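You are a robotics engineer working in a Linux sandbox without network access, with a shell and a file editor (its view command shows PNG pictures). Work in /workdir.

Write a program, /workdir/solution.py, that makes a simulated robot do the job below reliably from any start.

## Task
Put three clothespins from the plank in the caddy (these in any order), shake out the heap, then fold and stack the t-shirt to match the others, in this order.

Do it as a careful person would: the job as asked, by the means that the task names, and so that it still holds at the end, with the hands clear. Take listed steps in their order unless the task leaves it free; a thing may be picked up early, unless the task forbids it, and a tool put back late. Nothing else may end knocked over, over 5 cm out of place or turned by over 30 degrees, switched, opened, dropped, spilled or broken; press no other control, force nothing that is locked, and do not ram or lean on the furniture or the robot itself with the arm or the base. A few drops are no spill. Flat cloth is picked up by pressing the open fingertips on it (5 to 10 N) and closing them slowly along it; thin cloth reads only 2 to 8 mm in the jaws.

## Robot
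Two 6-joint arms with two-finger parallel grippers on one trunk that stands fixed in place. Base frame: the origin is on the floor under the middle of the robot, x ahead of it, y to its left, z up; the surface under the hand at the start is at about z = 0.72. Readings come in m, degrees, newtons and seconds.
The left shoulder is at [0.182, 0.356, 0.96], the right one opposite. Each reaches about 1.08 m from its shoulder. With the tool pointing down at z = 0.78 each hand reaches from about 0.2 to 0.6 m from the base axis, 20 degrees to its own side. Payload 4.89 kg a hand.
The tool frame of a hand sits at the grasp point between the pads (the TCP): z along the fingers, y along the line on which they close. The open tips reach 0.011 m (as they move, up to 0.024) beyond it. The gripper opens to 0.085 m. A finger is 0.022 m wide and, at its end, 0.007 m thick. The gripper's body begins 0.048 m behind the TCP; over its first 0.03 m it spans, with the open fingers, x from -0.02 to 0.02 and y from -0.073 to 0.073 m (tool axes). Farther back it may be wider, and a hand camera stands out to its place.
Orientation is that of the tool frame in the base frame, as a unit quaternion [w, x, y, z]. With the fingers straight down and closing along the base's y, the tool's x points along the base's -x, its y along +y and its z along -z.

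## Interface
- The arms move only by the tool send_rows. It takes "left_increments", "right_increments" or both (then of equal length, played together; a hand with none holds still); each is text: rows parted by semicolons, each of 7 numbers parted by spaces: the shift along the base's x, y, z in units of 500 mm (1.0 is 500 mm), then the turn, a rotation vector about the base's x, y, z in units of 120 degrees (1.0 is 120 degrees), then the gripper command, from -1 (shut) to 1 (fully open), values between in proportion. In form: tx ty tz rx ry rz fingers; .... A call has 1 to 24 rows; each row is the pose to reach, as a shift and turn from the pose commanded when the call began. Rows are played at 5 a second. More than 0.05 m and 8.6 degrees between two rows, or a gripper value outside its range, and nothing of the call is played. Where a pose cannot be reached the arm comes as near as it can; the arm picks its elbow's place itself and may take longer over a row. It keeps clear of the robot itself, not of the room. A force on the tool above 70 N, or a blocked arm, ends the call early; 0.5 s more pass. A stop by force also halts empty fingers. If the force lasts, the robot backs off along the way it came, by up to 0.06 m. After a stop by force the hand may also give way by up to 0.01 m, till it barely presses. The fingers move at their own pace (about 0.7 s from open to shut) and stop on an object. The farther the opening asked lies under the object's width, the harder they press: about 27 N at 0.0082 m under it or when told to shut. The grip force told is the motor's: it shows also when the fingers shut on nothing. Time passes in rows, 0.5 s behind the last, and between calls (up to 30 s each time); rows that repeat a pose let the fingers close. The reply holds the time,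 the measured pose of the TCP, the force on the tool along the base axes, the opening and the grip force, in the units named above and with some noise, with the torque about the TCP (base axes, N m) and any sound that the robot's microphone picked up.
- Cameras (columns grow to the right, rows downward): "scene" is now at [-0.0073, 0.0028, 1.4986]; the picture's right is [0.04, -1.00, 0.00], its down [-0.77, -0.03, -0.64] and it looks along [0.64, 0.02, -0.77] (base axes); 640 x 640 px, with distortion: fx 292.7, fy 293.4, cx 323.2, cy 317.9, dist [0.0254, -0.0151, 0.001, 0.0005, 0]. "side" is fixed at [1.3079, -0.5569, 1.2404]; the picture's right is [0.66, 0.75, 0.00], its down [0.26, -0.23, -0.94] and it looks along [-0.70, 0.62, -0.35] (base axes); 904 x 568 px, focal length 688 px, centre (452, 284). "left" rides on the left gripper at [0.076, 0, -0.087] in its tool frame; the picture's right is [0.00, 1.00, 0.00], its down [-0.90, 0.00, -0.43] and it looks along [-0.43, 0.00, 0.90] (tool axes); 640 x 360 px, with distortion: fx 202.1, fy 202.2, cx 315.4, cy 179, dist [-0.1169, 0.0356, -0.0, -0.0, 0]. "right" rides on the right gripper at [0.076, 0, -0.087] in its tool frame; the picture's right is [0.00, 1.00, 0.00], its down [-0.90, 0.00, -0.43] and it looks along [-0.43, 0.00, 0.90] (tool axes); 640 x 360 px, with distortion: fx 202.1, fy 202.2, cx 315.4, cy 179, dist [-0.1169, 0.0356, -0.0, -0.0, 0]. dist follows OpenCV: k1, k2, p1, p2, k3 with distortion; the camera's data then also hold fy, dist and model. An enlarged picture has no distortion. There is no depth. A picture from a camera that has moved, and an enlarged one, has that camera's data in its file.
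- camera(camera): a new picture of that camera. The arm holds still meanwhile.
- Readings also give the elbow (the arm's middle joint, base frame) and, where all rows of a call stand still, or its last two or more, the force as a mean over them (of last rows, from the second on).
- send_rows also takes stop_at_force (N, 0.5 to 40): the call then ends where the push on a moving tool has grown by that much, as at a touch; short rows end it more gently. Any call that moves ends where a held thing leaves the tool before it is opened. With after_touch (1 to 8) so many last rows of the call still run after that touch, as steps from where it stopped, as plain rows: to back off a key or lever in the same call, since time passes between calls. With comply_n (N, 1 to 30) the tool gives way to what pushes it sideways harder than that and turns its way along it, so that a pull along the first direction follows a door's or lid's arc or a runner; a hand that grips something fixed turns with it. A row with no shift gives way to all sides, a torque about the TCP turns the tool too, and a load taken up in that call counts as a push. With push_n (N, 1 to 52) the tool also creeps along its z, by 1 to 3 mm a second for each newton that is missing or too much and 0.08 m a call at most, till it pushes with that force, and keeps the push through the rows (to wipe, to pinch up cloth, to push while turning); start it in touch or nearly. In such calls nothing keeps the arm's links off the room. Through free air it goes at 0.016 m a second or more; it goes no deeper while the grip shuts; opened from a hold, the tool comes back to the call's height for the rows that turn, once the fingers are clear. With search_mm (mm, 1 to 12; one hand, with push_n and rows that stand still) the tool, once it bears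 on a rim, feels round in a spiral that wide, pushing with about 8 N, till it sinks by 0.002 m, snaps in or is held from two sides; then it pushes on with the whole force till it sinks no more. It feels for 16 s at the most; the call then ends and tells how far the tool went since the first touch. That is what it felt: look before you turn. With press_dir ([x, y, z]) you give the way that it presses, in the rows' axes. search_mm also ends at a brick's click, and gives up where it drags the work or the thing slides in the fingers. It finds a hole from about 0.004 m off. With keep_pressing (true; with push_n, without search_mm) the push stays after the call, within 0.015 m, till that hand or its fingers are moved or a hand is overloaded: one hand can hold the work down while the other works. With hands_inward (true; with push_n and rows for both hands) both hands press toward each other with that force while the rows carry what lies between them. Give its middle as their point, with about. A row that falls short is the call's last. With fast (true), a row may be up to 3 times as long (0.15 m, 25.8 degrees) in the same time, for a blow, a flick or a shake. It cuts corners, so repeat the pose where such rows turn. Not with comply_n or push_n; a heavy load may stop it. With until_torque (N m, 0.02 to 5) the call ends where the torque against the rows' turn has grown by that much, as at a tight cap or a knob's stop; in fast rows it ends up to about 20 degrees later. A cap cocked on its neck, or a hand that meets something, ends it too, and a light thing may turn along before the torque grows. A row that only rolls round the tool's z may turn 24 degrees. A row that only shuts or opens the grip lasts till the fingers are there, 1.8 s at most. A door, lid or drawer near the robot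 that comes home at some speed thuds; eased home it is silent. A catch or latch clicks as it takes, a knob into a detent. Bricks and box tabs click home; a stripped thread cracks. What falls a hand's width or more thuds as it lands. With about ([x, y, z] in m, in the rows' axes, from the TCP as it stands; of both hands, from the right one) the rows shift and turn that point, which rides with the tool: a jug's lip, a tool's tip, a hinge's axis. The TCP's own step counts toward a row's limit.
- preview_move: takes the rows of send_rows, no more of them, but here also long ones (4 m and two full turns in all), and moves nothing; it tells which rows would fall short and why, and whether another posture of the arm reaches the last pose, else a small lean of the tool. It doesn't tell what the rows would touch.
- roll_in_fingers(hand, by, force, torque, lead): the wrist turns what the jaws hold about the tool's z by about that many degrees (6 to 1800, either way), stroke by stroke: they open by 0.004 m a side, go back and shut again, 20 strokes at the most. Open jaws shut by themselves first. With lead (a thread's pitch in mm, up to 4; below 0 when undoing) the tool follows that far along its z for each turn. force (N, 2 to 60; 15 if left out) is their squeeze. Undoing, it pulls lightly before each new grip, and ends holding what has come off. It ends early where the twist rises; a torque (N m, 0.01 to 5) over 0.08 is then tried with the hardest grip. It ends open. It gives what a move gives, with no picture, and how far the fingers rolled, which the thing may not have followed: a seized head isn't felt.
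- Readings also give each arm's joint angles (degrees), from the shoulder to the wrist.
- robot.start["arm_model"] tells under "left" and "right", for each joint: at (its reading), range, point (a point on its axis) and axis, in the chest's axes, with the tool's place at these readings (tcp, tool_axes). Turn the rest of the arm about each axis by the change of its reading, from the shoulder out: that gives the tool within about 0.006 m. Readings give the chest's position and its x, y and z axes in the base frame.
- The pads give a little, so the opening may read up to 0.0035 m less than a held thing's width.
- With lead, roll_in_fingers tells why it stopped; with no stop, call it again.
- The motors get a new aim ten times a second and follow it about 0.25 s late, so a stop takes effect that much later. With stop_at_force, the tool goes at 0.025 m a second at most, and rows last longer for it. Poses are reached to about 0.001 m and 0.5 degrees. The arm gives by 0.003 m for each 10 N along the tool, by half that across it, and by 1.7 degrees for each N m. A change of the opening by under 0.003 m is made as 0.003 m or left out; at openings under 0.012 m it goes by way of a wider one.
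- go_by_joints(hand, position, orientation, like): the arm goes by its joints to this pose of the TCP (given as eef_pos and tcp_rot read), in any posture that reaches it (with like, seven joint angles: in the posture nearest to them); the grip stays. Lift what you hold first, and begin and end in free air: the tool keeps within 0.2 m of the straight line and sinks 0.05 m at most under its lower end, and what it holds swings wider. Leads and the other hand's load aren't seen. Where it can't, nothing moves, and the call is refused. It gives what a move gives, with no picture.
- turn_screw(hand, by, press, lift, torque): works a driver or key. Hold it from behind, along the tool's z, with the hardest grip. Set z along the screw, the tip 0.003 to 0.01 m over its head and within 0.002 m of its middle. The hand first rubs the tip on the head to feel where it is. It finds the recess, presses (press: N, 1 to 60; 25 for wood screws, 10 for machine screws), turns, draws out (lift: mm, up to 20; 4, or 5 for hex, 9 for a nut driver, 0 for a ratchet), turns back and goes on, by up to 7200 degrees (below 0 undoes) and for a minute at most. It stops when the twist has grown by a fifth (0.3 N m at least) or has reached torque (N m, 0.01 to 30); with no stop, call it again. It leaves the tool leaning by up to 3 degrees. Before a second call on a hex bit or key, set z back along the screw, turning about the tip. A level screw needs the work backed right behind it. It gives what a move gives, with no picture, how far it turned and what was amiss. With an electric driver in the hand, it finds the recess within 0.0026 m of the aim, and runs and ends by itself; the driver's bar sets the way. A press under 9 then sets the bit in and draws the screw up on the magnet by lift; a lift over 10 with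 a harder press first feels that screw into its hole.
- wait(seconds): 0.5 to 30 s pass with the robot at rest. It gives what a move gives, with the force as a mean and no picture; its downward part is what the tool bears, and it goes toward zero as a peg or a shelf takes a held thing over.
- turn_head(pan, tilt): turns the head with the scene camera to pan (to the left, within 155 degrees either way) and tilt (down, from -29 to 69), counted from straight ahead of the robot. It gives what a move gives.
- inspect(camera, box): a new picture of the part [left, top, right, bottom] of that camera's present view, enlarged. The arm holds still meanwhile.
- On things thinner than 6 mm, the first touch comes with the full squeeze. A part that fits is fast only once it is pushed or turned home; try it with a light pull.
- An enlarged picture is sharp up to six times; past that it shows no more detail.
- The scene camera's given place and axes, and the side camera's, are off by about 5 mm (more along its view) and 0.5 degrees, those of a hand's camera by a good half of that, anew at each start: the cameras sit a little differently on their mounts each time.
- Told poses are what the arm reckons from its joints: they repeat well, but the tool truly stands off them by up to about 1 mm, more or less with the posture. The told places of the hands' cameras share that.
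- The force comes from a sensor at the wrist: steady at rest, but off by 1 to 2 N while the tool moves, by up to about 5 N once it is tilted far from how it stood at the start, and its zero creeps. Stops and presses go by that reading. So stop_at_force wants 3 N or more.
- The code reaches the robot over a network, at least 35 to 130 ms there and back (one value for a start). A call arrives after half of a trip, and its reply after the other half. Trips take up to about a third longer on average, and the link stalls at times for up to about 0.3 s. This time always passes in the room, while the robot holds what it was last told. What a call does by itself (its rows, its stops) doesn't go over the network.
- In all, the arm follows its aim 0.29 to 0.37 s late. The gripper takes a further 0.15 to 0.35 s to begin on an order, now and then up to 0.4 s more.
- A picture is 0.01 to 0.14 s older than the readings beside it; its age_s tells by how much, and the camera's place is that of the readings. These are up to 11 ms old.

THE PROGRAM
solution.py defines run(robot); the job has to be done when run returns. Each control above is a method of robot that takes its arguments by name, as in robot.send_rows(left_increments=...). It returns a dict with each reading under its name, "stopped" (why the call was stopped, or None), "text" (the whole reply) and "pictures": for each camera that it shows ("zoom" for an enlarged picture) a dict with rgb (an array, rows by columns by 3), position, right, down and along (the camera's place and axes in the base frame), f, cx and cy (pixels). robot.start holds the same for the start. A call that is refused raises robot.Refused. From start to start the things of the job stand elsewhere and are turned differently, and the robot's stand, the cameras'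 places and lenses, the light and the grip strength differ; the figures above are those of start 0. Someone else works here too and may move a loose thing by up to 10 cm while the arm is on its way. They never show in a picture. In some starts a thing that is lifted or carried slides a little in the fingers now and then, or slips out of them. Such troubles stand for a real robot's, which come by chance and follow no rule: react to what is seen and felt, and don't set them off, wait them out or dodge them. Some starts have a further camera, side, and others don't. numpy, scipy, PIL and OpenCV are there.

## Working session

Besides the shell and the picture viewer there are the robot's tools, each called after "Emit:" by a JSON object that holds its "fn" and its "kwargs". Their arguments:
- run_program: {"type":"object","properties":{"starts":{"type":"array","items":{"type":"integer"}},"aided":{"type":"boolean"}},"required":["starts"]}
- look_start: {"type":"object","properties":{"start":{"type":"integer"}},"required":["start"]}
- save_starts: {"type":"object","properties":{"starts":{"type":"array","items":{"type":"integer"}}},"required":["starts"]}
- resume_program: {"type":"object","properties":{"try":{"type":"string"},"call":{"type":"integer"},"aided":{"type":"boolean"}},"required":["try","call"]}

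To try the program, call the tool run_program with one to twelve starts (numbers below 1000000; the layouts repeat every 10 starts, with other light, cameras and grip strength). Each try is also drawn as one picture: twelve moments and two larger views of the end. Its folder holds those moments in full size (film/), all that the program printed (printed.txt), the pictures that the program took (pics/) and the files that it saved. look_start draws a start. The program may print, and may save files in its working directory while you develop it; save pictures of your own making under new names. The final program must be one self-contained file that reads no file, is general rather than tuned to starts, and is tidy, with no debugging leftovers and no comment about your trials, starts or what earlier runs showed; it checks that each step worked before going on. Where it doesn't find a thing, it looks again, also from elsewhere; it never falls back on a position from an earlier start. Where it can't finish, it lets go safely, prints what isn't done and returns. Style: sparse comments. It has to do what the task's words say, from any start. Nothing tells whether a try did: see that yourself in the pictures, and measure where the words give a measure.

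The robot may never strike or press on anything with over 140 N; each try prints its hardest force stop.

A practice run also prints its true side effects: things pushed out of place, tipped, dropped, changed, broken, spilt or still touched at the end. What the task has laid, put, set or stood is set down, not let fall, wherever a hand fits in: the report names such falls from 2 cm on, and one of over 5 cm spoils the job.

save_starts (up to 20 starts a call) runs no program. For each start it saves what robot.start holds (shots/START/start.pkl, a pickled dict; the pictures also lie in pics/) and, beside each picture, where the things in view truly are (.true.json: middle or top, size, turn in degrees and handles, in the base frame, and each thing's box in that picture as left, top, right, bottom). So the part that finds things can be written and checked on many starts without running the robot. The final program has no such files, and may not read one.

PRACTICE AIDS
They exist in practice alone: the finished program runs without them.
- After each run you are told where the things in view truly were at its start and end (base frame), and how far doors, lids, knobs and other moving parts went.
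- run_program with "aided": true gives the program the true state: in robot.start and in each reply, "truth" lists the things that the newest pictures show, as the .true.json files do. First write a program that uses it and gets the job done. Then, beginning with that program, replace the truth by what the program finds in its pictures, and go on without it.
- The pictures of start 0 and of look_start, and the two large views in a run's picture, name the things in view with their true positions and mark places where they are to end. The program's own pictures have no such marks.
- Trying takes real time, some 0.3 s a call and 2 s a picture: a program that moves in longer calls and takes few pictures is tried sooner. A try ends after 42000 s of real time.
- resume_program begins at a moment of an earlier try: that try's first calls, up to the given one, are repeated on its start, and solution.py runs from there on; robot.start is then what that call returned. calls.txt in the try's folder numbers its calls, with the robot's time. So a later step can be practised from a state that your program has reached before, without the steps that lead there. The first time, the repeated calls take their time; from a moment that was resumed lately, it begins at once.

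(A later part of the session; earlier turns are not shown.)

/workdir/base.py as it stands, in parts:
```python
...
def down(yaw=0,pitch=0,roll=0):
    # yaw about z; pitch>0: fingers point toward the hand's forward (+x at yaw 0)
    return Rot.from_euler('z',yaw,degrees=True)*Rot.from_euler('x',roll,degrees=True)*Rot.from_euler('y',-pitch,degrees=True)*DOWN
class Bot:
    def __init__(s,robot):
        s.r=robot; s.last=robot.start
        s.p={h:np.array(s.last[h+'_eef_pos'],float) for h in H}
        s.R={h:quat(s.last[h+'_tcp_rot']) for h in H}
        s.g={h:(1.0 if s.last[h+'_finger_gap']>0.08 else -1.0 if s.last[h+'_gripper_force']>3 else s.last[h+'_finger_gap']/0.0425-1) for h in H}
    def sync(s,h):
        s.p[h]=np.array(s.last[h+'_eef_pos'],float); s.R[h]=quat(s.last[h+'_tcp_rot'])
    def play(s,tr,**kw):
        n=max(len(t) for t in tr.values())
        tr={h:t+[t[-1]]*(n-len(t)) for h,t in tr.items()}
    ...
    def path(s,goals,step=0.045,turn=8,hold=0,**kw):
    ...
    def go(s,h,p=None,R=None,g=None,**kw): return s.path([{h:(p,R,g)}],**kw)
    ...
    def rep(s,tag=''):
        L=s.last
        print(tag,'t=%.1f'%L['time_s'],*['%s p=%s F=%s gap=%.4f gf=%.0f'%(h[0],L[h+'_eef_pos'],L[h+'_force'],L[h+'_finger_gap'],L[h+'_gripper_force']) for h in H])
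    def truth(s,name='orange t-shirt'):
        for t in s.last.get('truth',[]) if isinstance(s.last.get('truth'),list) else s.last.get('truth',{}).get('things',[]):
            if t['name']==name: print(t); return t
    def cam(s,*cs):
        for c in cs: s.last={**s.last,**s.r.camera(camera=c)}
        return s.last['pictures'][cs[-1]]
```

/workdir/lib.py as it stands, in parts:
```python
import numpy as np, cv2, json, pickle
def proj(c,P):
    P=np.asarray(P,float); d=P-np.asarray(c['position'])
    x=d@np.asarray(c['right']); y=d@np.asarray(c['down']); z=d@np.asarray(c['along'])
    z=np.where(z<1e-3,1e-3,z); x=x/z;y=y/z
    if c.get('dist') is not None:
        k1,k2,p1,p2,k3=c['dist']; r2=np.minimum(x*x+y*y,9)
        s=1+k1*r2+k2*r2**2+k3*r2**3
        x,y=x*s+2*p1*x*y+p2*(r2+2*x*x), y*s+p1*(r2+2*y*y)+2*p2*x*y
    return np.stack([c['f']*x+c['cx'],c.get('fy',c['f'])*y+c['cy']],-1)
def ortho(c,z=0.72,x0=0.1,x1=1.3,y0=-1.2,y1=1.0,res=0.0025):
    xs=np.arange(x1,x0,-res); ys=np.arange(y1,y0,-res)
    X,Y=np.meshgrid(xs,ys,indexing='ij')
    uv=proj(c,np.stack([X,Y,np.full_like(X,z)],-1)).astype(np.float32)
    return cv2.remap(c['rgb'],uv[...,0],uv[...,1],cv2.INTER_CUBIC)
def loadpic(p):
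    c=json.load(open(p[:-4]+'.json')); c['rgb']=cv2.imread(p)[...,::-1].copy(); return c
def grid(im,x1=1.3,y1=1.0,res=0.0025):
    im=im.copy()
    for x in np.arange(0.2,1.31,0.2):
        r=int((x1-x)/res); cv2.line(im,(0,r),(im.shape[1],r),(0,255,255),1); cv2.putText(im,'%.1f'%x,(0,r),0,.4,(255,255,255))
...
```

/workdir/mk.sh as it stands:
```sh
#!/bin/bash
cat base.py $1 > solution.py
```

```bash
cd /workdir; cat > mont.py <<'EOF'
import sys,cv2,numpy as np
def mont(files,out,cols=3,h=420):
    ims=[]
    for f in files:
        im=cv2.imread(f) if isinstance(f,str) else f
        im=cv2.resize(im,(int(im.shape[1]*h/im.shape[0]),h),interpolation=cv2.INTER_AREA)
        if isinstance(f,str): cv2.putText(im,f.split('/')[-1][:-4],(4,16),0,.55,(0,255,255),1,cv2.LINE_AA)
        ims.append(im)
    rows=[np.hstack(ims[i:i+cols]) for i in range(0,len(ims),cols)]
    W=max(r.shape[1] for r in rows)
    cv2.imwrite(out,np.vstack([np.pad(r,((0,0),(0,W-r.shape[1]),(0,0))) for r in rows]))
if __name__=='__main__':
    mont(sys.argv[3:],'v/m.jpg',int(sys.argv[1]),int(sys.argv[2]))
EOF
P=runs/003_start0/pics; python3 mont.py 3 480 $P/001_zoom.png $P/002_zoom.png $P/003_zoom.png $P/006_zoom.png $P/010_right.png $P/015_scene.png $P/016_side.png $P/018_scene.png; cat $P/001_zoom.json; python3 -c "
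import cv2;print(cv2.imread('$P/001_zoom.png').shape,cv2.imread('$P/006_zoom.png').shape)"; ls -la --time-style=full-iso $P runs/003_start0/film runs/003_start0
```

```text
{"position": [-0.0073, 0.0028, 1.4986], "right": [0.0354, -0.9994, 0.0], "down": [-0.7714, -0.0273, -0.6357], "along": [0.6353, 0.0225, -0.7719], "f": 1458.5, "cx": 1151.9, "cy": 631.4, "age_s": 0.105}(640, 640, 3) (358, 640, 3)
runs/003_start0:
total 920
drwxr-xr-x 4 agent agent   4096 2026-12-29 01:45:11.983940068 +0000 .
drwxr-xr-x 4 agent agent   4096 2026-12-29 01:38:40.819957634 +0000 ..
-rw-r--r-- 1 agent agent    295 1970-01-01 00:00:00.000000000 +0000 calls.txt
drwxr-xr-x 2 agent agent   4096 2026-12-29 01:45:11.975940068 +0000 film
-rw-r--r-- 1 agent agent 905584 1970-01-01 00:00:00.000000000 +0000 film.png
drwxr-xr-x 2 agent agent   4096 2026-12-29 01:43:50.381762677 +0000 pics
-rw-r--r-- 1 agent agent   2911 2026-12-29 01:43:50.407943731 +0000 printed.txt
-rw-r--r-- 1 agent agent   4433 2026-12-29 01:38:40.828764429 +0000 solution.py

runs/003_start0/film:
total 2552
drwxr-xr-x 2 agent agent   4096 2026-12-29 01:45:11.975940068 +0000 .
drwxr-xr-x 4 agent agent   4096 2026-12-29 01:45:11.983940068 +0000 ..
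-rw-r--r-- 1 agent agent 214816 1970-01-01 00:00:00.000000000 +0000 00_0s.png
-rw-r--r-- 1 agent agent 214816 1970-01-01 00:00:00.000000000 +0000 01_0s.png
-rw-r--r-- 1 agent agent 211034 1970-01-01 00:00:00.000000000 +0000 02_6s.png
-rw-r--r-- 1 agent agent 211034 1970-01-01 00:00:00.000000000 +0000 03_6s.png
-rw-r--r-- 1 agent agent 211183 1970-01-01 00:00:00.000000000 +0000 04_14s.png
-rw-r--r-- 1 agent agent 211183 1970-01-01 00:00:00.000000000 +0000 05_14s.png
-rw-r--r-- 1 agent agent 215434 1970-01-01 00:00:00.000000000 +0000 06_17s.png
-rw-r--r-- 1 agent agent 215434 1970-01-01 00:00:00.000000000 +0000 07_17s.png
-rw-r--r-- 1 agent agent 218376 1970-01-01 00:00:00.000000000 +0000 08_20s.png
-rw-r--r-- 1 agent agent 218376 1970-01-01 00:00:00.000000000 +0000 09_20s.png
-rw-r--r-- 1 agent agent 218234 1970-01-01 00:00:00.000000000 +0000 10_20s.png
-rw-r--r-- 1 agent agent 218234 1970-01-01 00:00:00.000000000 +0000 11_20s.png

runs/003_start0/pics:
total 6888
drwxr-xr-x 2 agent agent   4096 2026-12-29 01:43:50.381762677 +0000 .
drwxr-xr-x 4 agent agent   4096 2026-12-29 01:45:11.983940068 +0000 ..
-rw-r--r-- 1 agent agent    269 1970-01-01 00:00:00.000000000 +0000 000_left.json
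-rw-r--r-- 1 agent agent 285313 1970-01-01 00:00:00.000000000 +0000 000_left.png
-rw-r--r-- 1 agent agent    270 1970-01-01 00:00:00.000000000 +0000 000_right.json
-rw-r--r-- 1 agent agent 358331 1970-01-01 00:00:00.000000000 +0000 000_right.png
-rw-r--r-- 1 agent agent    274 1970-01-01 00:00:00.000000000 +0000 000_scene.json
-rw-r--r-- 1 agent agent 571033 1970-01-01 00:00:00.000000000 +0000 000_scene.png
-rw-r--r-- 1 agent agent    198 1970-01-01 00:00:00.000000000 +0000 000_side.json
-rw-r--r-- 1 agent agent 728267 1970-01-01 00:00:00.000000000 +0000 000_side.png
-rw-r--r-- 1 agent agent    201 1970-01-01 00:00:00.000000000 +0000 001_zoom.json
-rw-r--r-- 1 agent agent 523027 1970-01-01 00:00:00.000000000 +0000 001_zoom.png
-rw-r--r-- 1 agent agent    200 1970-01-01 00:00:00.000000000 +0000 002_zoom.json
-rw-r--r-- 1 agent agent 504885 1970-01-01 00:00:00.000000000 +0000 002_zoom.png
-rw-r--r-- 1 agent agent    199 1970-01-01 00:00:00.000000000 +0000 003_zoom.json
-rw-r--r-- 1 agent agent 504874 1970-01-01 00:00:00.000000000 +0000 003_zoom.png
-rw-r--r-- 1 agent agent    270 1970-01-01 00:00:00.000000000 +0000 005_left.json
-rw-r--r-- 1 agent agent 288246 1970-01-01 00:00:00.000000000 +0000 005_left.png
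-rw-r--r-- 1 agent agent    197 1970-01-01 00:00:00.000000000 +0000 006_zoom.json
-rw-r--r-- 1 agent agent 266759 1970-01-01 00:00:00.000000000 +0000 006_zoom.png
-rw-r--r-- 1 agent agent    270 1970-01-01 00:00:00.000000000 +0000 010_right.json
-rw-r--r-- 1 agent agent 355552 1970-01-01 00:00:00.000000000 +0000 010_right.png
-rw-r--r-- 1 agent agent    276 1970-01-01 00:00:00.000000000 +0000 015_scene.json
-rw-r--r-- 1 agent agent 573410 1970-01-01 00:00:00.000000000 +0000 015_scene.png
-rw-r--r-- 1 agent agent    198 1970-01-01 00:00:00.000000000 +0000 016_side.json
-rw-r--r-- 1 agent agent 714062 1970-01-01 00:00:00.000000000 +0000 016_side.png
-rw-r--r-- 1 agent agent    276 1970-01-01 00:00:00.000000000 +0000 018_scene.json
-rw-r--r-- 1 agent agent 573392 1970-01-01 00:00:00.000000000 +0000 018_scene.png
-rw-r--r-- 1 agent agent    198 1970-01-01 00:00:00.000000000 +0000 019_side.json
-rw-r--r-- 1 agent agent 714750 1970-01-01 00:00:00.000000000 +0000 019_side.png
```

View /workdir/v/m.jpg

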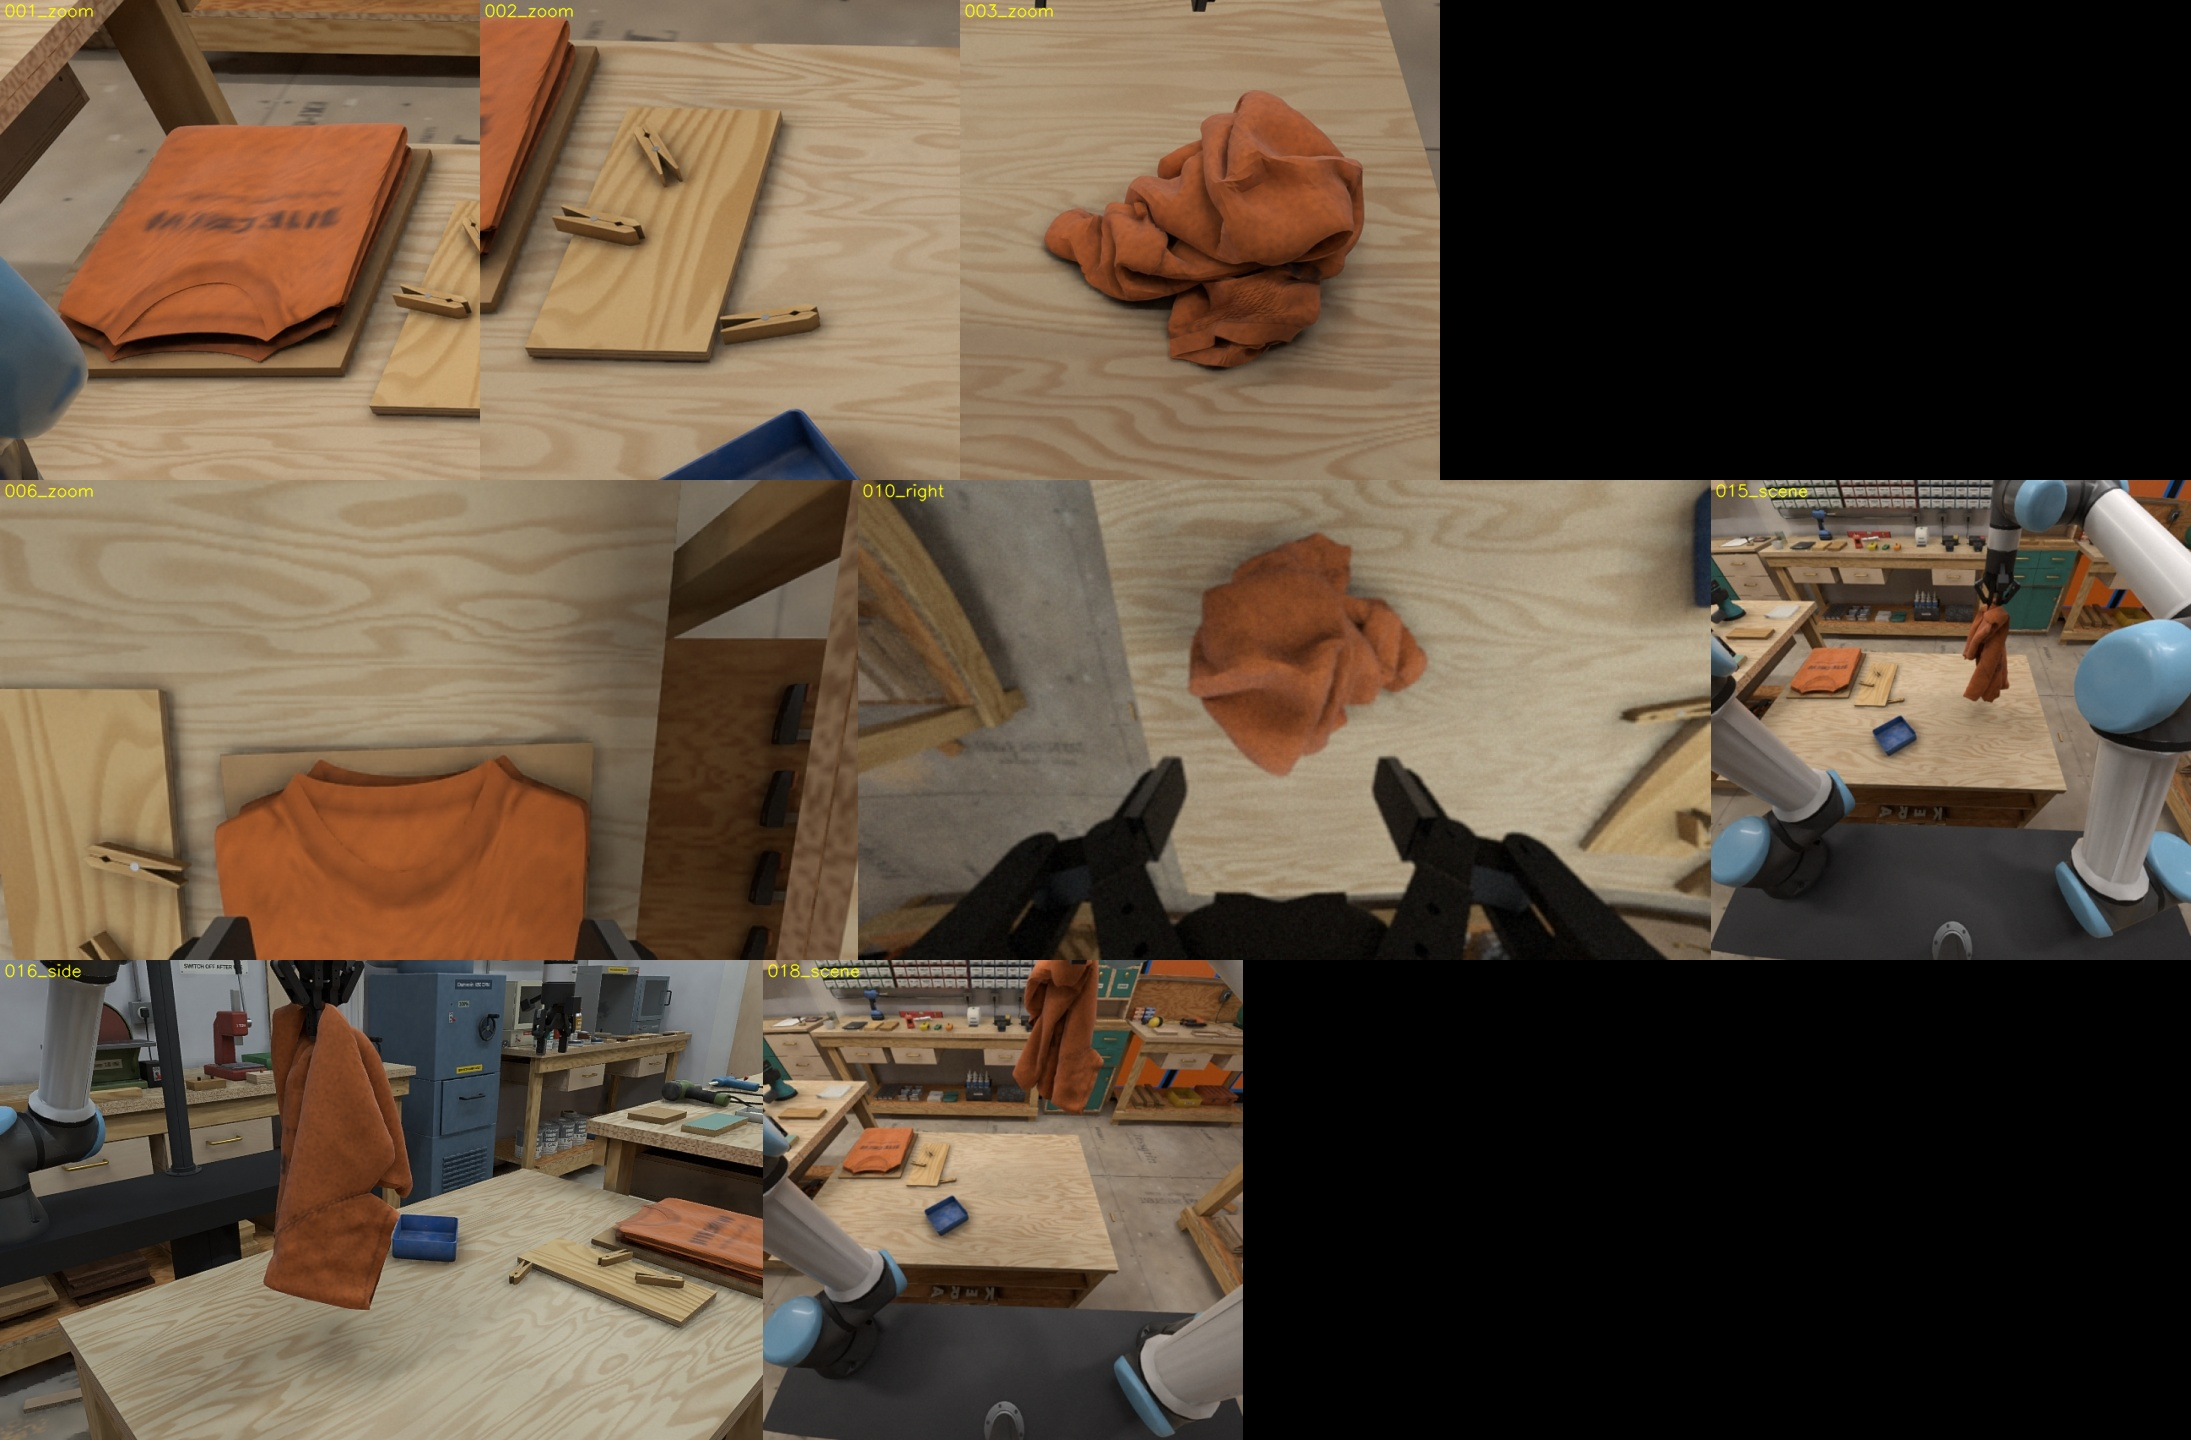

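```bash
cd /workdir; python3 - <<'EOF'
s=open('base.py').read()
s=s.replace("class Bot:\n    def __init__(s,robot):\n        s.r=robot;","""class Timed:
    def __init__(s,r): s.r=r; s.start=r.start; s.Refused=r.Refused; s.t=r.start.get('time_s',0); s.n=0
    def __getattr__(s,k):
        def f(**kw):
            t=time.time(); o=getattr(s.r,k)(**kw); s.n+=1
            T=o.get('time_s',s.t); print('   [%d %s wall %.0f sim %.1f->%.1f %s]'%(s.n,k,time.time()-t,s.t,T,time.strftime('%H:%M:%S')),flush=True); s.t=T
            return o
        return f
class Bot:
    def __init__(s,robot):
        s.r=Timed(robot);""")
s+='''
def proj(c,P):
    P=np.asarray(P,float); d=P-np.asarray(c['position'])
    x=d@np.asarray(c['right']); y=d@np.asarray(c['down']); z=d@np.asarray(c['along'])
    z=np.where(z<1e-3,1e-3,z); x=x/z;y=y/z
    if c.get('dist') is not None:
        k1,k2,p1,p2,k3=c['dist']; r2=np.minimum(x*x+y*y,9)
        s=1+k1*r2+k2*r2**2+k3*r2**3
        x,y=x*s+2*p1*x*y+p2*(r2+2*x*x), y*s+p1*(r2+2*y*y)+2*p2*x*y
    return np.stack([c['f']*x+c['cx'],c.get('fy',c['f'])*y+c['cy']],-1)
def zoom(b,cam,c,pts,m=5):
    uv=proj(c,np.array(pts)); h,w=c['rgb'].shape[:2]
    lo=np.clip(uv.min(0)-m,0,[w-20,h-20]); hi=np.clip(uv.max(0)+m,20,[w,h])
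    o=b.r.inspect(camera=cam,box=[int(lo[0]),int(lo[1]),int(hi[0]),int(hi[1])]); b.last={**b.last,**o}
    return o['pictures']['zoom']
BASE={'left':np.array([0.06,0.42]),'right':np.array([0.06,-0.42])}
def radial(h,p):
    d=np.array(p[:2])-BASE[h]; return np.degrees(np.arctan2(d[1],d[0]))
'''
open('base.py','w').write(s)
EOF
cat > e2.py <<'EOF'
def run(robot):
    b=Bot(robot)
    t=b.truth()
    c=np.array(t['centre']); s=np.array(t['own_corners'][2])
    h='right' if c[1]<0 else 'left'; o='left' if h=='right' else 'right'; sg=1 if h=='left' else -1
    d=(s-c)[:2]; d/=np.linalg.norm(d); yaw=(np.degrees(np.arctan2(d[1],d[0]))+90)%180-90
    p=np.array([s[0],s[1],0.9])
    b.path([{h:(p,down(yaw)),o:([0.35,-sg*0.7,1.1],)}],step=0.1,turn=20,fast=True,hold=1)
    sc=b.cam('scene')
    pins=[x['centre'] for x in robot.start['truth'] if x['name']=='clothespin']
    zoom(b,'scene',sc,pins,25)
    b.go(h,[p[0],p[1],0.742]); b.rep()
    b.go(h,g=-1); b.rep()
    x=0.62; y=c[1]-sg*0.1
    b.path([{h:([p[0],p[1],1.0],)},{h:([x,y,1.4],down(0,45))},{h:([x,y,1.75],down(0,90))}],step=0.1,turn=15,fast=True,hold=2); b.rep()
    b.r.turn_head(pan=float(np.degrees(np.arctan2(y,x))),tilt=20.)
    b.cam('scene'); b.truth()
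    b.path([{h:([x,y,1.75+dz],)} for dz in (-.14,-.14,0,0,-.14,-.14,0,0)],step=0.145,fast=True,hold=3); b.rep()
    sc=b.cam('scene'); b.truth()
    zoom(b,'scene',sc,[[x,y-.2,1.75],[x,y+.2,1.25]])
    zoom(b,'scene',sc,[[x,y-.2,0.75],[x,y+.2,1.25]])
EOF
./mk.sh e2.py
```

```text
(no output)
```

Emit:
{"fn": "run_program", "kwargs": {"starts": [0,1,3,7], "aided": true}}

```text
start 0: the program ran to its end; ended at 18 s after 12 calls; force stops 0; side effects: crew tee is still touched; picture: runs/004_start0/film.png
truly, at the start (base frame, m): clothespin middle [0.734, 0.301, 0.728], turned -76.0 degrees; peg tub top [0.521, 0.262, 0.724], turned -140.0 degrees; clothespin middle [0.834, 0.469, 0.742], turned -104.0 degrees; clothespin middle [0.934, 0.444, 0.742], turned 33.0 degrees; orange t-shirt middle [0.668, -0.204, 0.764], its own corners (two of the hem, then the upper outer ends) [[0.751, -0.159, 0.724], [0.666, -0.226, 0.722], [0.692, -0.054, 0.732], [0.755, -0.232, 0.721]], the middle of its top edge [0.554, -0.218, 0.724], 12% lying open
truly, at the end (base frame, m): clothespin middle [0.734, 0.301, 0.728], turned -76.0 degrees; peg tub top [0.521, 0.262, 0.724], turned -140.0 degrees; clothespin middle [0.834, 0.469, 0.742], turned -104.0 degrees; clothespin middle [0.934, 0.444, 0.742], turned 33.0 degrees; orange t-shirt middle [0.642, -0.101, 1.327], its own corners (two of the hem, then the upper outer ends) [[0.625, -0.051, 0.959], [0.679, -0.157, 1.185], [0.636, -0.105, 1.742], [0.701, -0.136, 1.071]], the middle of its top edge [0.583, -0.136, 1.411], 6% lying open
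{'name': 'orange t-shirt', 'centre': [0.668, -0.204, 0.764], 'corners': [[0.64, -0.298, 0.782], [0.779, -0.234, 0.723], [0.67, -0.043, 0.727], [0.551, -0.144, 0.722]], 'top_z': 0.865, 'own_corners': [[0.751, -0.159, 0.724], [0.666, -0.226, 0.722], [0.692, -0.054, 0.732], [0.755, -0.232, 0.721]], 'lies_open': 0.12, 'neck': [0.554, -0.218, 0.724]}
   [1 send_rows wall 4 sim 0.0->2.0 01:48:35]
   [2 camera wall 2 sim 2.0->2.0 01:48:37]
   [3 inspect wall 2 sim 2.0->2.0 01:48:39]
   [4 send_rows wall 9 sim 2.0->3.8 01:48:48]
 t=3.8 l p=[0.3498, 0.6998, 1.1] F=[-0.4, -0.3, -0.7] gap=0.0853 gf=0 r p=[0.6916, -0.0535, 0.7417] F=[0.5, -0.1, 0.2] gap=0.0853 gf=0
   [5 send_rows wall 66 sim 3.8->6.8 01:49:54]
 t=6.8 l p=[0.3496, 0.6998, 1.1] F=[-0.2, -0.2, -0.6] gap=0.0853 gf=0 r p=[0.6925, -0.0533, 0.7455] F=[-1.8, -0.6, 6.5] gap=0.0035 gf=26
   [6 send_rows wall 101 sim 6.8->10.9 01:51:35]
 t=10.9 l p=[0.3497, 0.7, 1.0999] F=[0.2, 0.4, -0.4] gap=0.0853 gf=0 r p=[0.6201, -0.1032, 1.7498] F=[1.8, -1.9, 2.0] gap=0.0035 gf=27
   [7 turn_head wall 35 sim 10.9->12.4 01:52:09]
   [8 camera wall 5 sim 12.4->12.4 01:52:14]
{'name': 'orange t-shirt', 'centre': [0.64, -0.097, 1.327], 'corners': [[0.59, -0.178, 1.156], [0.724, -0.11, 1.131], [0.632, 0.003, 1.107], [0.558, -0.063, 1.022]], 'top_z': 1.759, 'own_corners': [[0.599, -0.057, 0.959], [0.698, -0.128, 1.184], [0.636, -0.104, 1.741], [0.707, -0.097, 1.071]], 'lies_open': 0.06, 'neck': [0.602, -0.155, 1.409]}
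   [9 send_rows wall 108 sim 12.4->17.8 01:54:02]
 t=17.8 l p=[0.3495, 0.7002, 1.0999] F=[-0.3, 0.0, -0.5] gap=0.0853 gf=0 r p=[0.6199, -0.1032, 1.7498] F=[2.5, -1.5, 2.0] gap=0.0035 gf=27
   [10 camera wall 6 sim 17.8->17.8 01:54:08]
{'name': 'orange t-shirt', 'centre': [0.642, -0.101, 1.327], 'corners': [[0.562, -0.152, 1.487], [0.71, -0.152, 1.132], [0.677, -0.011, 1.106], [0.585, -0.04, 1.021]], 'top_z': 1.759, 'own_corners': [[0.624, -0.051, 0.959], [0.68, -0.156, 1.185], [0.636, -0.105, 1.742], [0.701, -0.134, 1.071]], 'lies_open': 0.06, 'neck': [0.583, -0.136, 1.411]}
   [11 inspect wall 5 sim 17.8->17.8 01:54:13]
   [12 inspect wall 4 sim 17.8->17.8 01:54:17]

start 1: the program ran to its end; ended at 16 s after 12 calls; force stops 0; side effects: crew tee is still touched; picture: runs/004_start1/film.png
truly, at the start (base frame, m): clothespin middle [0.789, 0.293, 0.742], turned 89.0 degrees; peg tub top [0.489, 0.235, 0.724], turned 23.0 degrees; clothespin middle [0.968, 0.325, 0.728], turned -77.0 degrees; clothespin middle [0.875, 0.389, 0.729], turned 176.0 degrees; orange t-shirt middle [0.589, -0.317, 0.764], its own corners (two of the hem, then the upper outer ends) [[0.677, -0.282, 0.724], [0.585, -0.339, 0.722], [0.628, -0.171, 0.732], [0.673, -0.354, 0.721]], the middle of its top edge [0.474, -0.32, 0.724], 12% lying open; plank middle [0.759, 0.293, 0.727], turned 89.0 degrees; folded orange t-shirt middle [0.838, 0.592, 0.763], turned 90.0 degrees; folded orange t-shirt middle [0.821, 0.601, 0.743], turned 87.0 degrees; caddy middle [0.489, 0.235, 0.742], turned 23.0 degrees; shirt board middle [0.83, 0.596, 0.727], turned 88.0 degrees
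truly, at the end (base frame, m): clothespin middle [0.789, 0.293, 0.742], turned 89.0 degrees; peg tub top [0.489, 0.235, 0.724], turned 23.0 degrees; clothespin middle [0.968, 0.325, 0.728], turned -77.0 degrees; clothespin middle [0.875, 0.389, 0.729], turned 176.0 degrees; orange t-shirt middle [0.641, -0.213, 1.327], its own corners (two of the hem, then the upper outer ends) [[0.615, -0.167, 0.958], [0.691, -0.259, 1.185], [0.636, -0.218, 1.742], [0.709, -0.235, 1.071]], the middle of its top edge [0.59, -0.265, 1.412], 6% lying open; routing template middle [0.52, 0.96, 0.909], turned -90.0 degrees
{'name': 'orange t-shirt', 'centre': [0.589, -0.317, 0.764], 'corners': [[0.551, -0.408, 0.782], [0.696, -0.359, 0.723], [0.607, -0.157, 0.727], [0.478, -0.246, 0.722]], 'top_z': 0.864, 'own_corners': [[0.677, -0.282, 0.724], [0.585, -0.339, 0.722], [0.628, -0.171, 0.732], [0.673, -0.354, 0.721]], 'lies_open': 0.12, 'neck': [0.474, -0.32, 0.724]}
   [1 send_rows wall 3 sim 0.0->1.7 01:48:36]
   [2 camera wall 2 sim 1.7->1.7 01:48:37]
   [3 inspect wall 1 sim 1.7->1.7 01:48:39]
   [4 send_rows wall 10 sim 1.7->3.4 01:48:48]
 t=3.4 l p=[0.3501, 0.7, 1.1002] F=[0.3, -0.4, -0.4] gap=0.0852 gf=0 r p=[0.6276, -0.1703, 0.7421] F=[0.6, 0.1, -0.1] gap=0.0852 gf=0
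   [5 send_rows wall 81 sim 3.4->6.9 01:50:09]
 t=6.9 l p=[0.3499, 0.7, 1.1003] F=[0.1, -0.7, -0.2] gap=0.0852 gf=0 r p=[0.6288, -0.1705, 0.7453] F=[-1.7, -0.1, 7.2] gap=0.0036 gf=36
   [6 send_rows wall 91 sim 6.9->10.6 01:51:40]
 t=10.6 l p=[0.3498, 0.7003, 1.1001] F=[0.6, -1.0, -0.2] gap=0.0852 gf=0 r p=[0.6202, -0.2167, 1.7504] F=[3.4, -0.2, 2.1] gap=0.0032 gf=37
   [7 turn_head wall 33 sim 10.6->12.0 01:52:12]
   [8 camera wall 5 sim 12.0->12.0 01:52:17]
{'name': 'orange t-shirt', 'centre': [0.642, -0.216, 1.328], 'corners': [[0.577, -0.307, 1.15], [0.727, -0.252, 1.143], [0.653, -0.121, 1.106], [0.564, -0.182, 1.022]], 'top_z': 1.759, 'own_corners': [[0.606, -0.181, 0.958], [0.704, -0.245, 1.186], [0.636, -0.218, 1.742], [0.717, -0.222, 1.072]], 'lies_open': 0.07, 'neck': [0.603, -0.272, 1.412]}
   [9 send_rows wall 73 sim 12.0->15.6 01:53:30]
 t=15.6 l p=[0.3499, 0.7002, 1.1001] F=[0.2, -0.2, -0.9] gap=0.0852 gf=0 r p=[0.6203, -0.2164, 1.7499] F=[3.0, -0.4, 2.1] gap=0.0032 gf=37
   [10 camera wall 3 sim 15.6->15.6 01:53:32]
{'name': 'orange t-shirt', 'centre': [0.64, -0.213, 1.327], 'corners': [[0.573, -0.287, 1.488], [0.715, -0.259, 1.13], [0.662, -0.123, 1.106], [0.57, -0.16, 1.023]], 'top_z': 1.759, 'own_corners': [[0.613, -0.168, 0.958], [0.691, -0.258, 1.185], [0.636, -0.218, 1.742], [0.708, -0.233, 1.071]], 'lies_open': 0.06, 'neck': [0.59, -0.266, 1.412]}
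   [11 inspect wall 4 sim 15.6->15.6 01:53:36]
   [12 inspect wall 2 sim 15.6->15.6 01:53:38]

start 3: the program ran to its end; ended at 14 s after 12 calls; force stops 0; side effects: crew tee is still touched; picture: runs/004_start3/film.png
truly, at the start (base frame, m): clothespin middle [0.579, -0.501, 0.742], turned 66.0 degrees; peg tub top [0.655, -0.36, 0.724], turned -108.0 degrees; clothespin middle [0.528, -0.391, 0.728], turned 105.0 degrees; clothespin middle [0.716, -0.582, 0.739], turned -31.0 degrees; orange t-shirt middle [0.785, 0.112, 0.764], its own corners (two of the hem, then the upper outer ends) [[0.697, 0.078, 0.724], [0.789, 0.134, 0.722], [0.744, -0.034, 0.732], [0.702, 0.15, 0.721]], the middle of its top edge [0.9, 0.113, 0.724], 12% lying open; plank middle [0.545, -0.52, 0.727], turned -90.0 degrees; caddy middle [0.655, -0.36, 0.742], turned -108.0 degrees; folded orange t-shirt middle [0.508, -0.81, 0.763], turned -87.0 degrees; folded orange t-shirt middle [0.525, -0.814, 0.743], turned -89.0 degrees
truly, at the end (base frame, m): clothespin middle [0.579, -0.501, 0.742], turned 66.0 degrees; peg tub top [0.655, -0.36, 0.724], turned -108.0 degrees; clothespin middle [0.528, -0.391, 0.728], turned 105.0 degrees; clothespin middle [0.716, -0.582, 0.739], turned -31.0 degrees; orange t-shirt middle [0.657, 0.009, 1.308], its own corners (two of the hem, then the upper outer ends) [[0.707, 0.05, 0.949], [0.613, -0.023, 1.172], [0.639, 0.013, 1.687], [0.61, -0.025, 1.042]], the middle of its top edge [0.651, 0.101, 1.386], 7% lying open; folded orange t-shirt middle [0.508, -0.81, 0.763], turned -87.0 degrees; folded orange t-shirt middle [0.525, -0.814, 0.743], turned -89.0 degrees; shirt board middle [0.516, -0.813, 0.727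], turned -88.0 degrees
.724]}
   [1 send_rows wall 3 sim 0.0->1.8 01:48:36]
   [2 camera wall 2 sim 1.8->1.8 01:48:38]
   [3 inspect wall 1 sim 1.8->1.8 01:48:39]
   [4 send_rows wall 9 sim 1.8->3.5 01:48:48]
 t=3.5 l p=[0.7437, -0.0342, 0.7418] F=[0.4, -0.1, 1.3] gap=0.0851 gf=0 r p=[0.3496, -0.7001, 1.0993] F=[0.1, 1.0, -0.1] gap=0.0851 gf=0
   [5 send_rows wall 61 sim 3.5->6.1 01:49:49]
 t=6.1 l p=[0.7452, -0.0347, 0.7449] F=[0.7, 0.1, 5.4] gap=0.0040 gf=20 r p=[0.3496, -0.7001, 1.0993] F=[0.0, 0.9, -0.2] gap=0.0851 gf=0
   [6 send_rows wall 88 sim 6.1->9.7 01:51:18]
short left [0.62  0.012 1.75 ] [0.6186, 0.0127, 1.6838] time_s: 9.7
left_eef_pos: [0.6186, 0.0127, 1.6838]
left_tcp_rot: [0.654, 0.002, 0.757, -0.003]
left_force: [-1.0, 1.3, 0.7]
left_moment: [-0.01, 0.32, -0.1]
left_finger_gap: 0.0036
left_gripper_force: 19.5
left_joint angles: [36.8, 35.0, 0.0, 2.1, 116.8, 126.0, 6.2]
left_elbow: [0.2512, 0.2679, 1.30
 t=9.7 l p=[0.6186, 0.0127, 1.6838] F=[-1.0, 1.3, 0.7] gap=0.0036 gf=20 r p=[0.3499, -0.6999, 1.1] F=[-0.4, 0.6, -0.3] gap=0.0851 gf=0
   [7 turn_head wall 34 sim 9.7->11.2 01:51:51]
   [8 camera wall 4 sim 11.2->11.2 01:51:56]
{'name': 'orange t-shirt', 'centre': [0.659, 0.01, 1.308], 'corners': [[0.65, 0.127, 1.462], [0.588, 0.007, 1.107], [0.703, -0.096, 1.078], [0.74, -0.052, 1.132]], 'top_z': 1.709, 'own_corners': [[0.702, 0.06, 0.949], [0.622, -0.024, 1.171], [0.637, 0.013, 1.687], [0.616, -0.021, 1.041]], 'lies_open': 0.07, 'neck': [0.649, 0.102, 1.386]}
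   [9 send_rows wall 52 sim 11.2->13.7 01:52:47]
short left [0.62  0.012 1.75 ] [0.6203, 0.0122, 1.683] time_s: 13.7
left_eef_pos: [0.6203, 0.0122, 1.683]
left_tcp_rot: [0.655, 0.001, 0.756, -0.001]
left_force: [-0.7, 1.8, 0.9]
left_moment: [-0.01, 0.36, -0.19]
left_finger_gap: 0.0036
left_gripper_force: 19.6
left_joint angles: [36.8, 35.7, 0.0, 1.1, 116.7, 126.1, 6.1]
left_elbow: [0.2541, 0.2659, 1.3
 t=13.7 l p=[0.6203, 0.0122, 1.683] F=[-0.7, 1.8, 0.9] gap=0.0036 gf=20 r p=[0.3496, -0.7, 1.0995] F=[0.3, 0.7, -0.1] gap=0.0851 gf=0
   [10 camera wall 4 sim 13.7->13.7 01:52:51]
{'name': 'orange t-shirt', 'centre': [0.658, 0.01, 1.308], 'corners': [[0.654, 0.127, 1.461], [0.587, 0.009, 1.107], [0.695, -0.095, 1.076], [0.733, -0.049, 1.13]], 'top_z': 1.709, 'own_corners': [[0.711, 0.047, 0.949], [0.613, -0.022, 1.172], [0.639, 0.013, 1.687], [0.611, -0.023, 1.042]], 'lies_open': 0.07, 'neck': [0.654, 0.101, 1.386]}
   [11 inspect wall 5 sim 13.7->13.7 01:52:56]
   [12 inspect wall 4 sim 13.7->13.7 01:53:01]

start 7: the program ran to its end; ended at 16 s after 12 calls; force stops 0; side effects: crew tee is still touched; picture: runs/004_start7/film.png
truly, at the start (base frame, m): clothespin middle [0.631, 0.135, 0.728], turned 63.0 degrees; peg tub top [0.48, 0.06, 0.724], turned -13.0 degrees; clothespin middle [1.026, 0.162, 0.728], turned 108.0 degrees; clothespin middle [0.831, 0.126, 0.742], turned 75.0 degrees; orange t-shirt middle [0.627, -0.486, 0.764], its own corners (two of the hem, then the upper outer ends) [[0.721, -0.486, 0.724], [0.614, -0.504, 0.722], [0.719, -0.365, 0.732], [0.689, -0.552, 0.721]], the middle of its top edge [0.52, -0.443, 0.724], 12% lying open; caddy middle [0.48, 0.06, 0.742], turned -13.0 degrees
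truly, at the end (base frame, m): clothespin middle [0.631, 0.135, 0.728], turned 63.0 degrees; peg tub top [0.48, 0.06, 0.724], turned -13.0 degrees; clothespin middle [1.026, 0.162, 0.728], turned 108.0 degrees; clothespin middle [0.831, 0.126, 0.742], turned 75.0 degrees; orange t-shirt middle [0.638, -0.38, 1.326], its own corners (two of the hem, then the upper outer ends) [[0.622, -0.343, 0.957], [0.623, -0.445, 1.182], [0.633, -0.386, 1.743], [0.703, -0.408, 1.069]], the middle of its top edge [0.577, -0.42, 1.41], 6% lying open; routing template middle [0.57, 0.81, 0.909], turned -90.0 degrees; painted trim middle [0.72, 0.81, 0.909], turned -90.0 degrees
{'name': 'orange t-shirt', 'centre': [0.627, -0.486, 0.764], 'corners': [[0.709, -0.565, 0.723], [0.705, -0.345, 0.727], [0.552, -0.377, 0.722], [0.557, -0.555, 0.782]], 'top_z': 0.865, 'own_corners': [[0.721, -0.486, 0.724], [0.614, -0.504, 0.722], [0.719, -0.365, 0.732], [0.689, -0.552, 0.721]], 'lies_open': 0.12, 'neck': [0.52, -0.443, 0.724]}
   [1 send_rows wall 5 sim 0.0->2.5 01:48:38]
   [2 camera wall 2 sim 2.5->2.5 01:48:39]
   [3 inspect wall 1 sim 2.5->2.5 01:48:40]
   [4 send_rows wall 10 sim 2.5->4.2 01:48:50]
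 t=4.2 l p=[0.3498, 0.7002, 1.1003] F=[0.1, 0.1, 0.2] gap=0.0852 gf=0 r p=[0.7194, -0.3646, 0.7423] F=[0.3, 0.2, 0.7] gap=0.0852 gf=0
   [5 send_rows wall 70 sim 4.2->7.3 01:50:01]
 t=7.3 l p=[0.3497, 0.7002, 1.1003] F=[0.6, 0.4, 0.2] gap=0.0852 gf=0 r p=[0.7191, -0.3644, 0.7449] F=[-0.6, 0.8, 6.6] gap=0.0040 gf=24
   [6 send_rows wall 82 sim 7.3->10.8 01:51:23]
 t=10.8 l p=[0.3499, 0.7002, 1.1003] F=[0.4, -0.1, -0.4] gap=0.0852 gf=0 r p=[0.6194, -0.3852, 1.7502] F=[2.7, -3.2, -0.7] gap=0.0036 gf=23
   [7 turn_head wall 31 sim 10.8->12.2 01:51:54]
   [8 camera wall 4 sim 12.2->12.2 01:51:58]
{'name': 'orange t-shirt', 'centre': [0.642, -0.39, 1.327], 'corners': [[0.607, -0.474, 1.337], [0.731, -0.372, 1.087], [0.631, -0.297, 1.104], [0.549, -0.427, 1.155]], 'top_z': 1.758, 'own_corners': [[0.616, -0.381, 0.957], [0.663, -0.457, 1.186], [0.633, -0.386, 1.743], [0.719, -0.379, 1.071]], 'lies_open': 0.07, 'neck': [0.605, -0.447, 1.41]}
   [9 send_rows wall 65 sim 12.2->15.6 01:53:03]
 t=15.6 l p=[0.3499, 0.7001, 1.1003] F=[0.3, -0.8, -0.3] gap=0.0852 gf=0 r p=[0.6198, -0.3856, 1.7496] F=[2.6, -3.4, -0.9] gap=0.0036 gf=24
   [10 camera wall 2 sim 15.6->15.6 01:53:05]
{'name': 'orange t-shirt', 'centre': [0.638, -0.382, 1.326], 'corners': [[0.559, -0.444, 1.486], [0.717, -0.416, 1.107], [0.662, -0.291, 1.104], [0.545, -0.363, 1.153]], 'top_z': 1.758, 'own_corners': [[0.621, -0.345, 0.957], [0.627, -0.447, 1.182], [0.633, -0.386, 1.743], [0.706, -0.406, 1.069]], 'lies_open': 0.06, 'neck': [0.579, -0.425, 1.41]}
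   [11 inspect wall 3 sim 15.6->15.6 01:53:08]
   [12 inspect wall 2 sim 15.6->15.6 01:53:10]
```

```bash
cd /workdir; ls runs/004_start0/pics runs/004_start3/pics | grep png | tr '\n' ' '; python3 mont.py 4 500 $(ls runs/004_start0/pics/*.png | tail -3) $(ls runs/004_start3/pics/*.png | tail -3) $(ls runs/004_start7/pics/*.png | tail -2)
```

```text
000_left.png 000_right.png 000_scene.png 000_side.png 002_scene.png 003_zoom.png 009_scene.png 012_scene.png 013_zoom.png 014_zoom.png 000_left.png 000_right.png 000_scene.png 000_side.png 002_scene.png 003_zoom.png 009_scene.png 011_scene.png 012_zoom.png 013_zoom.png 
```

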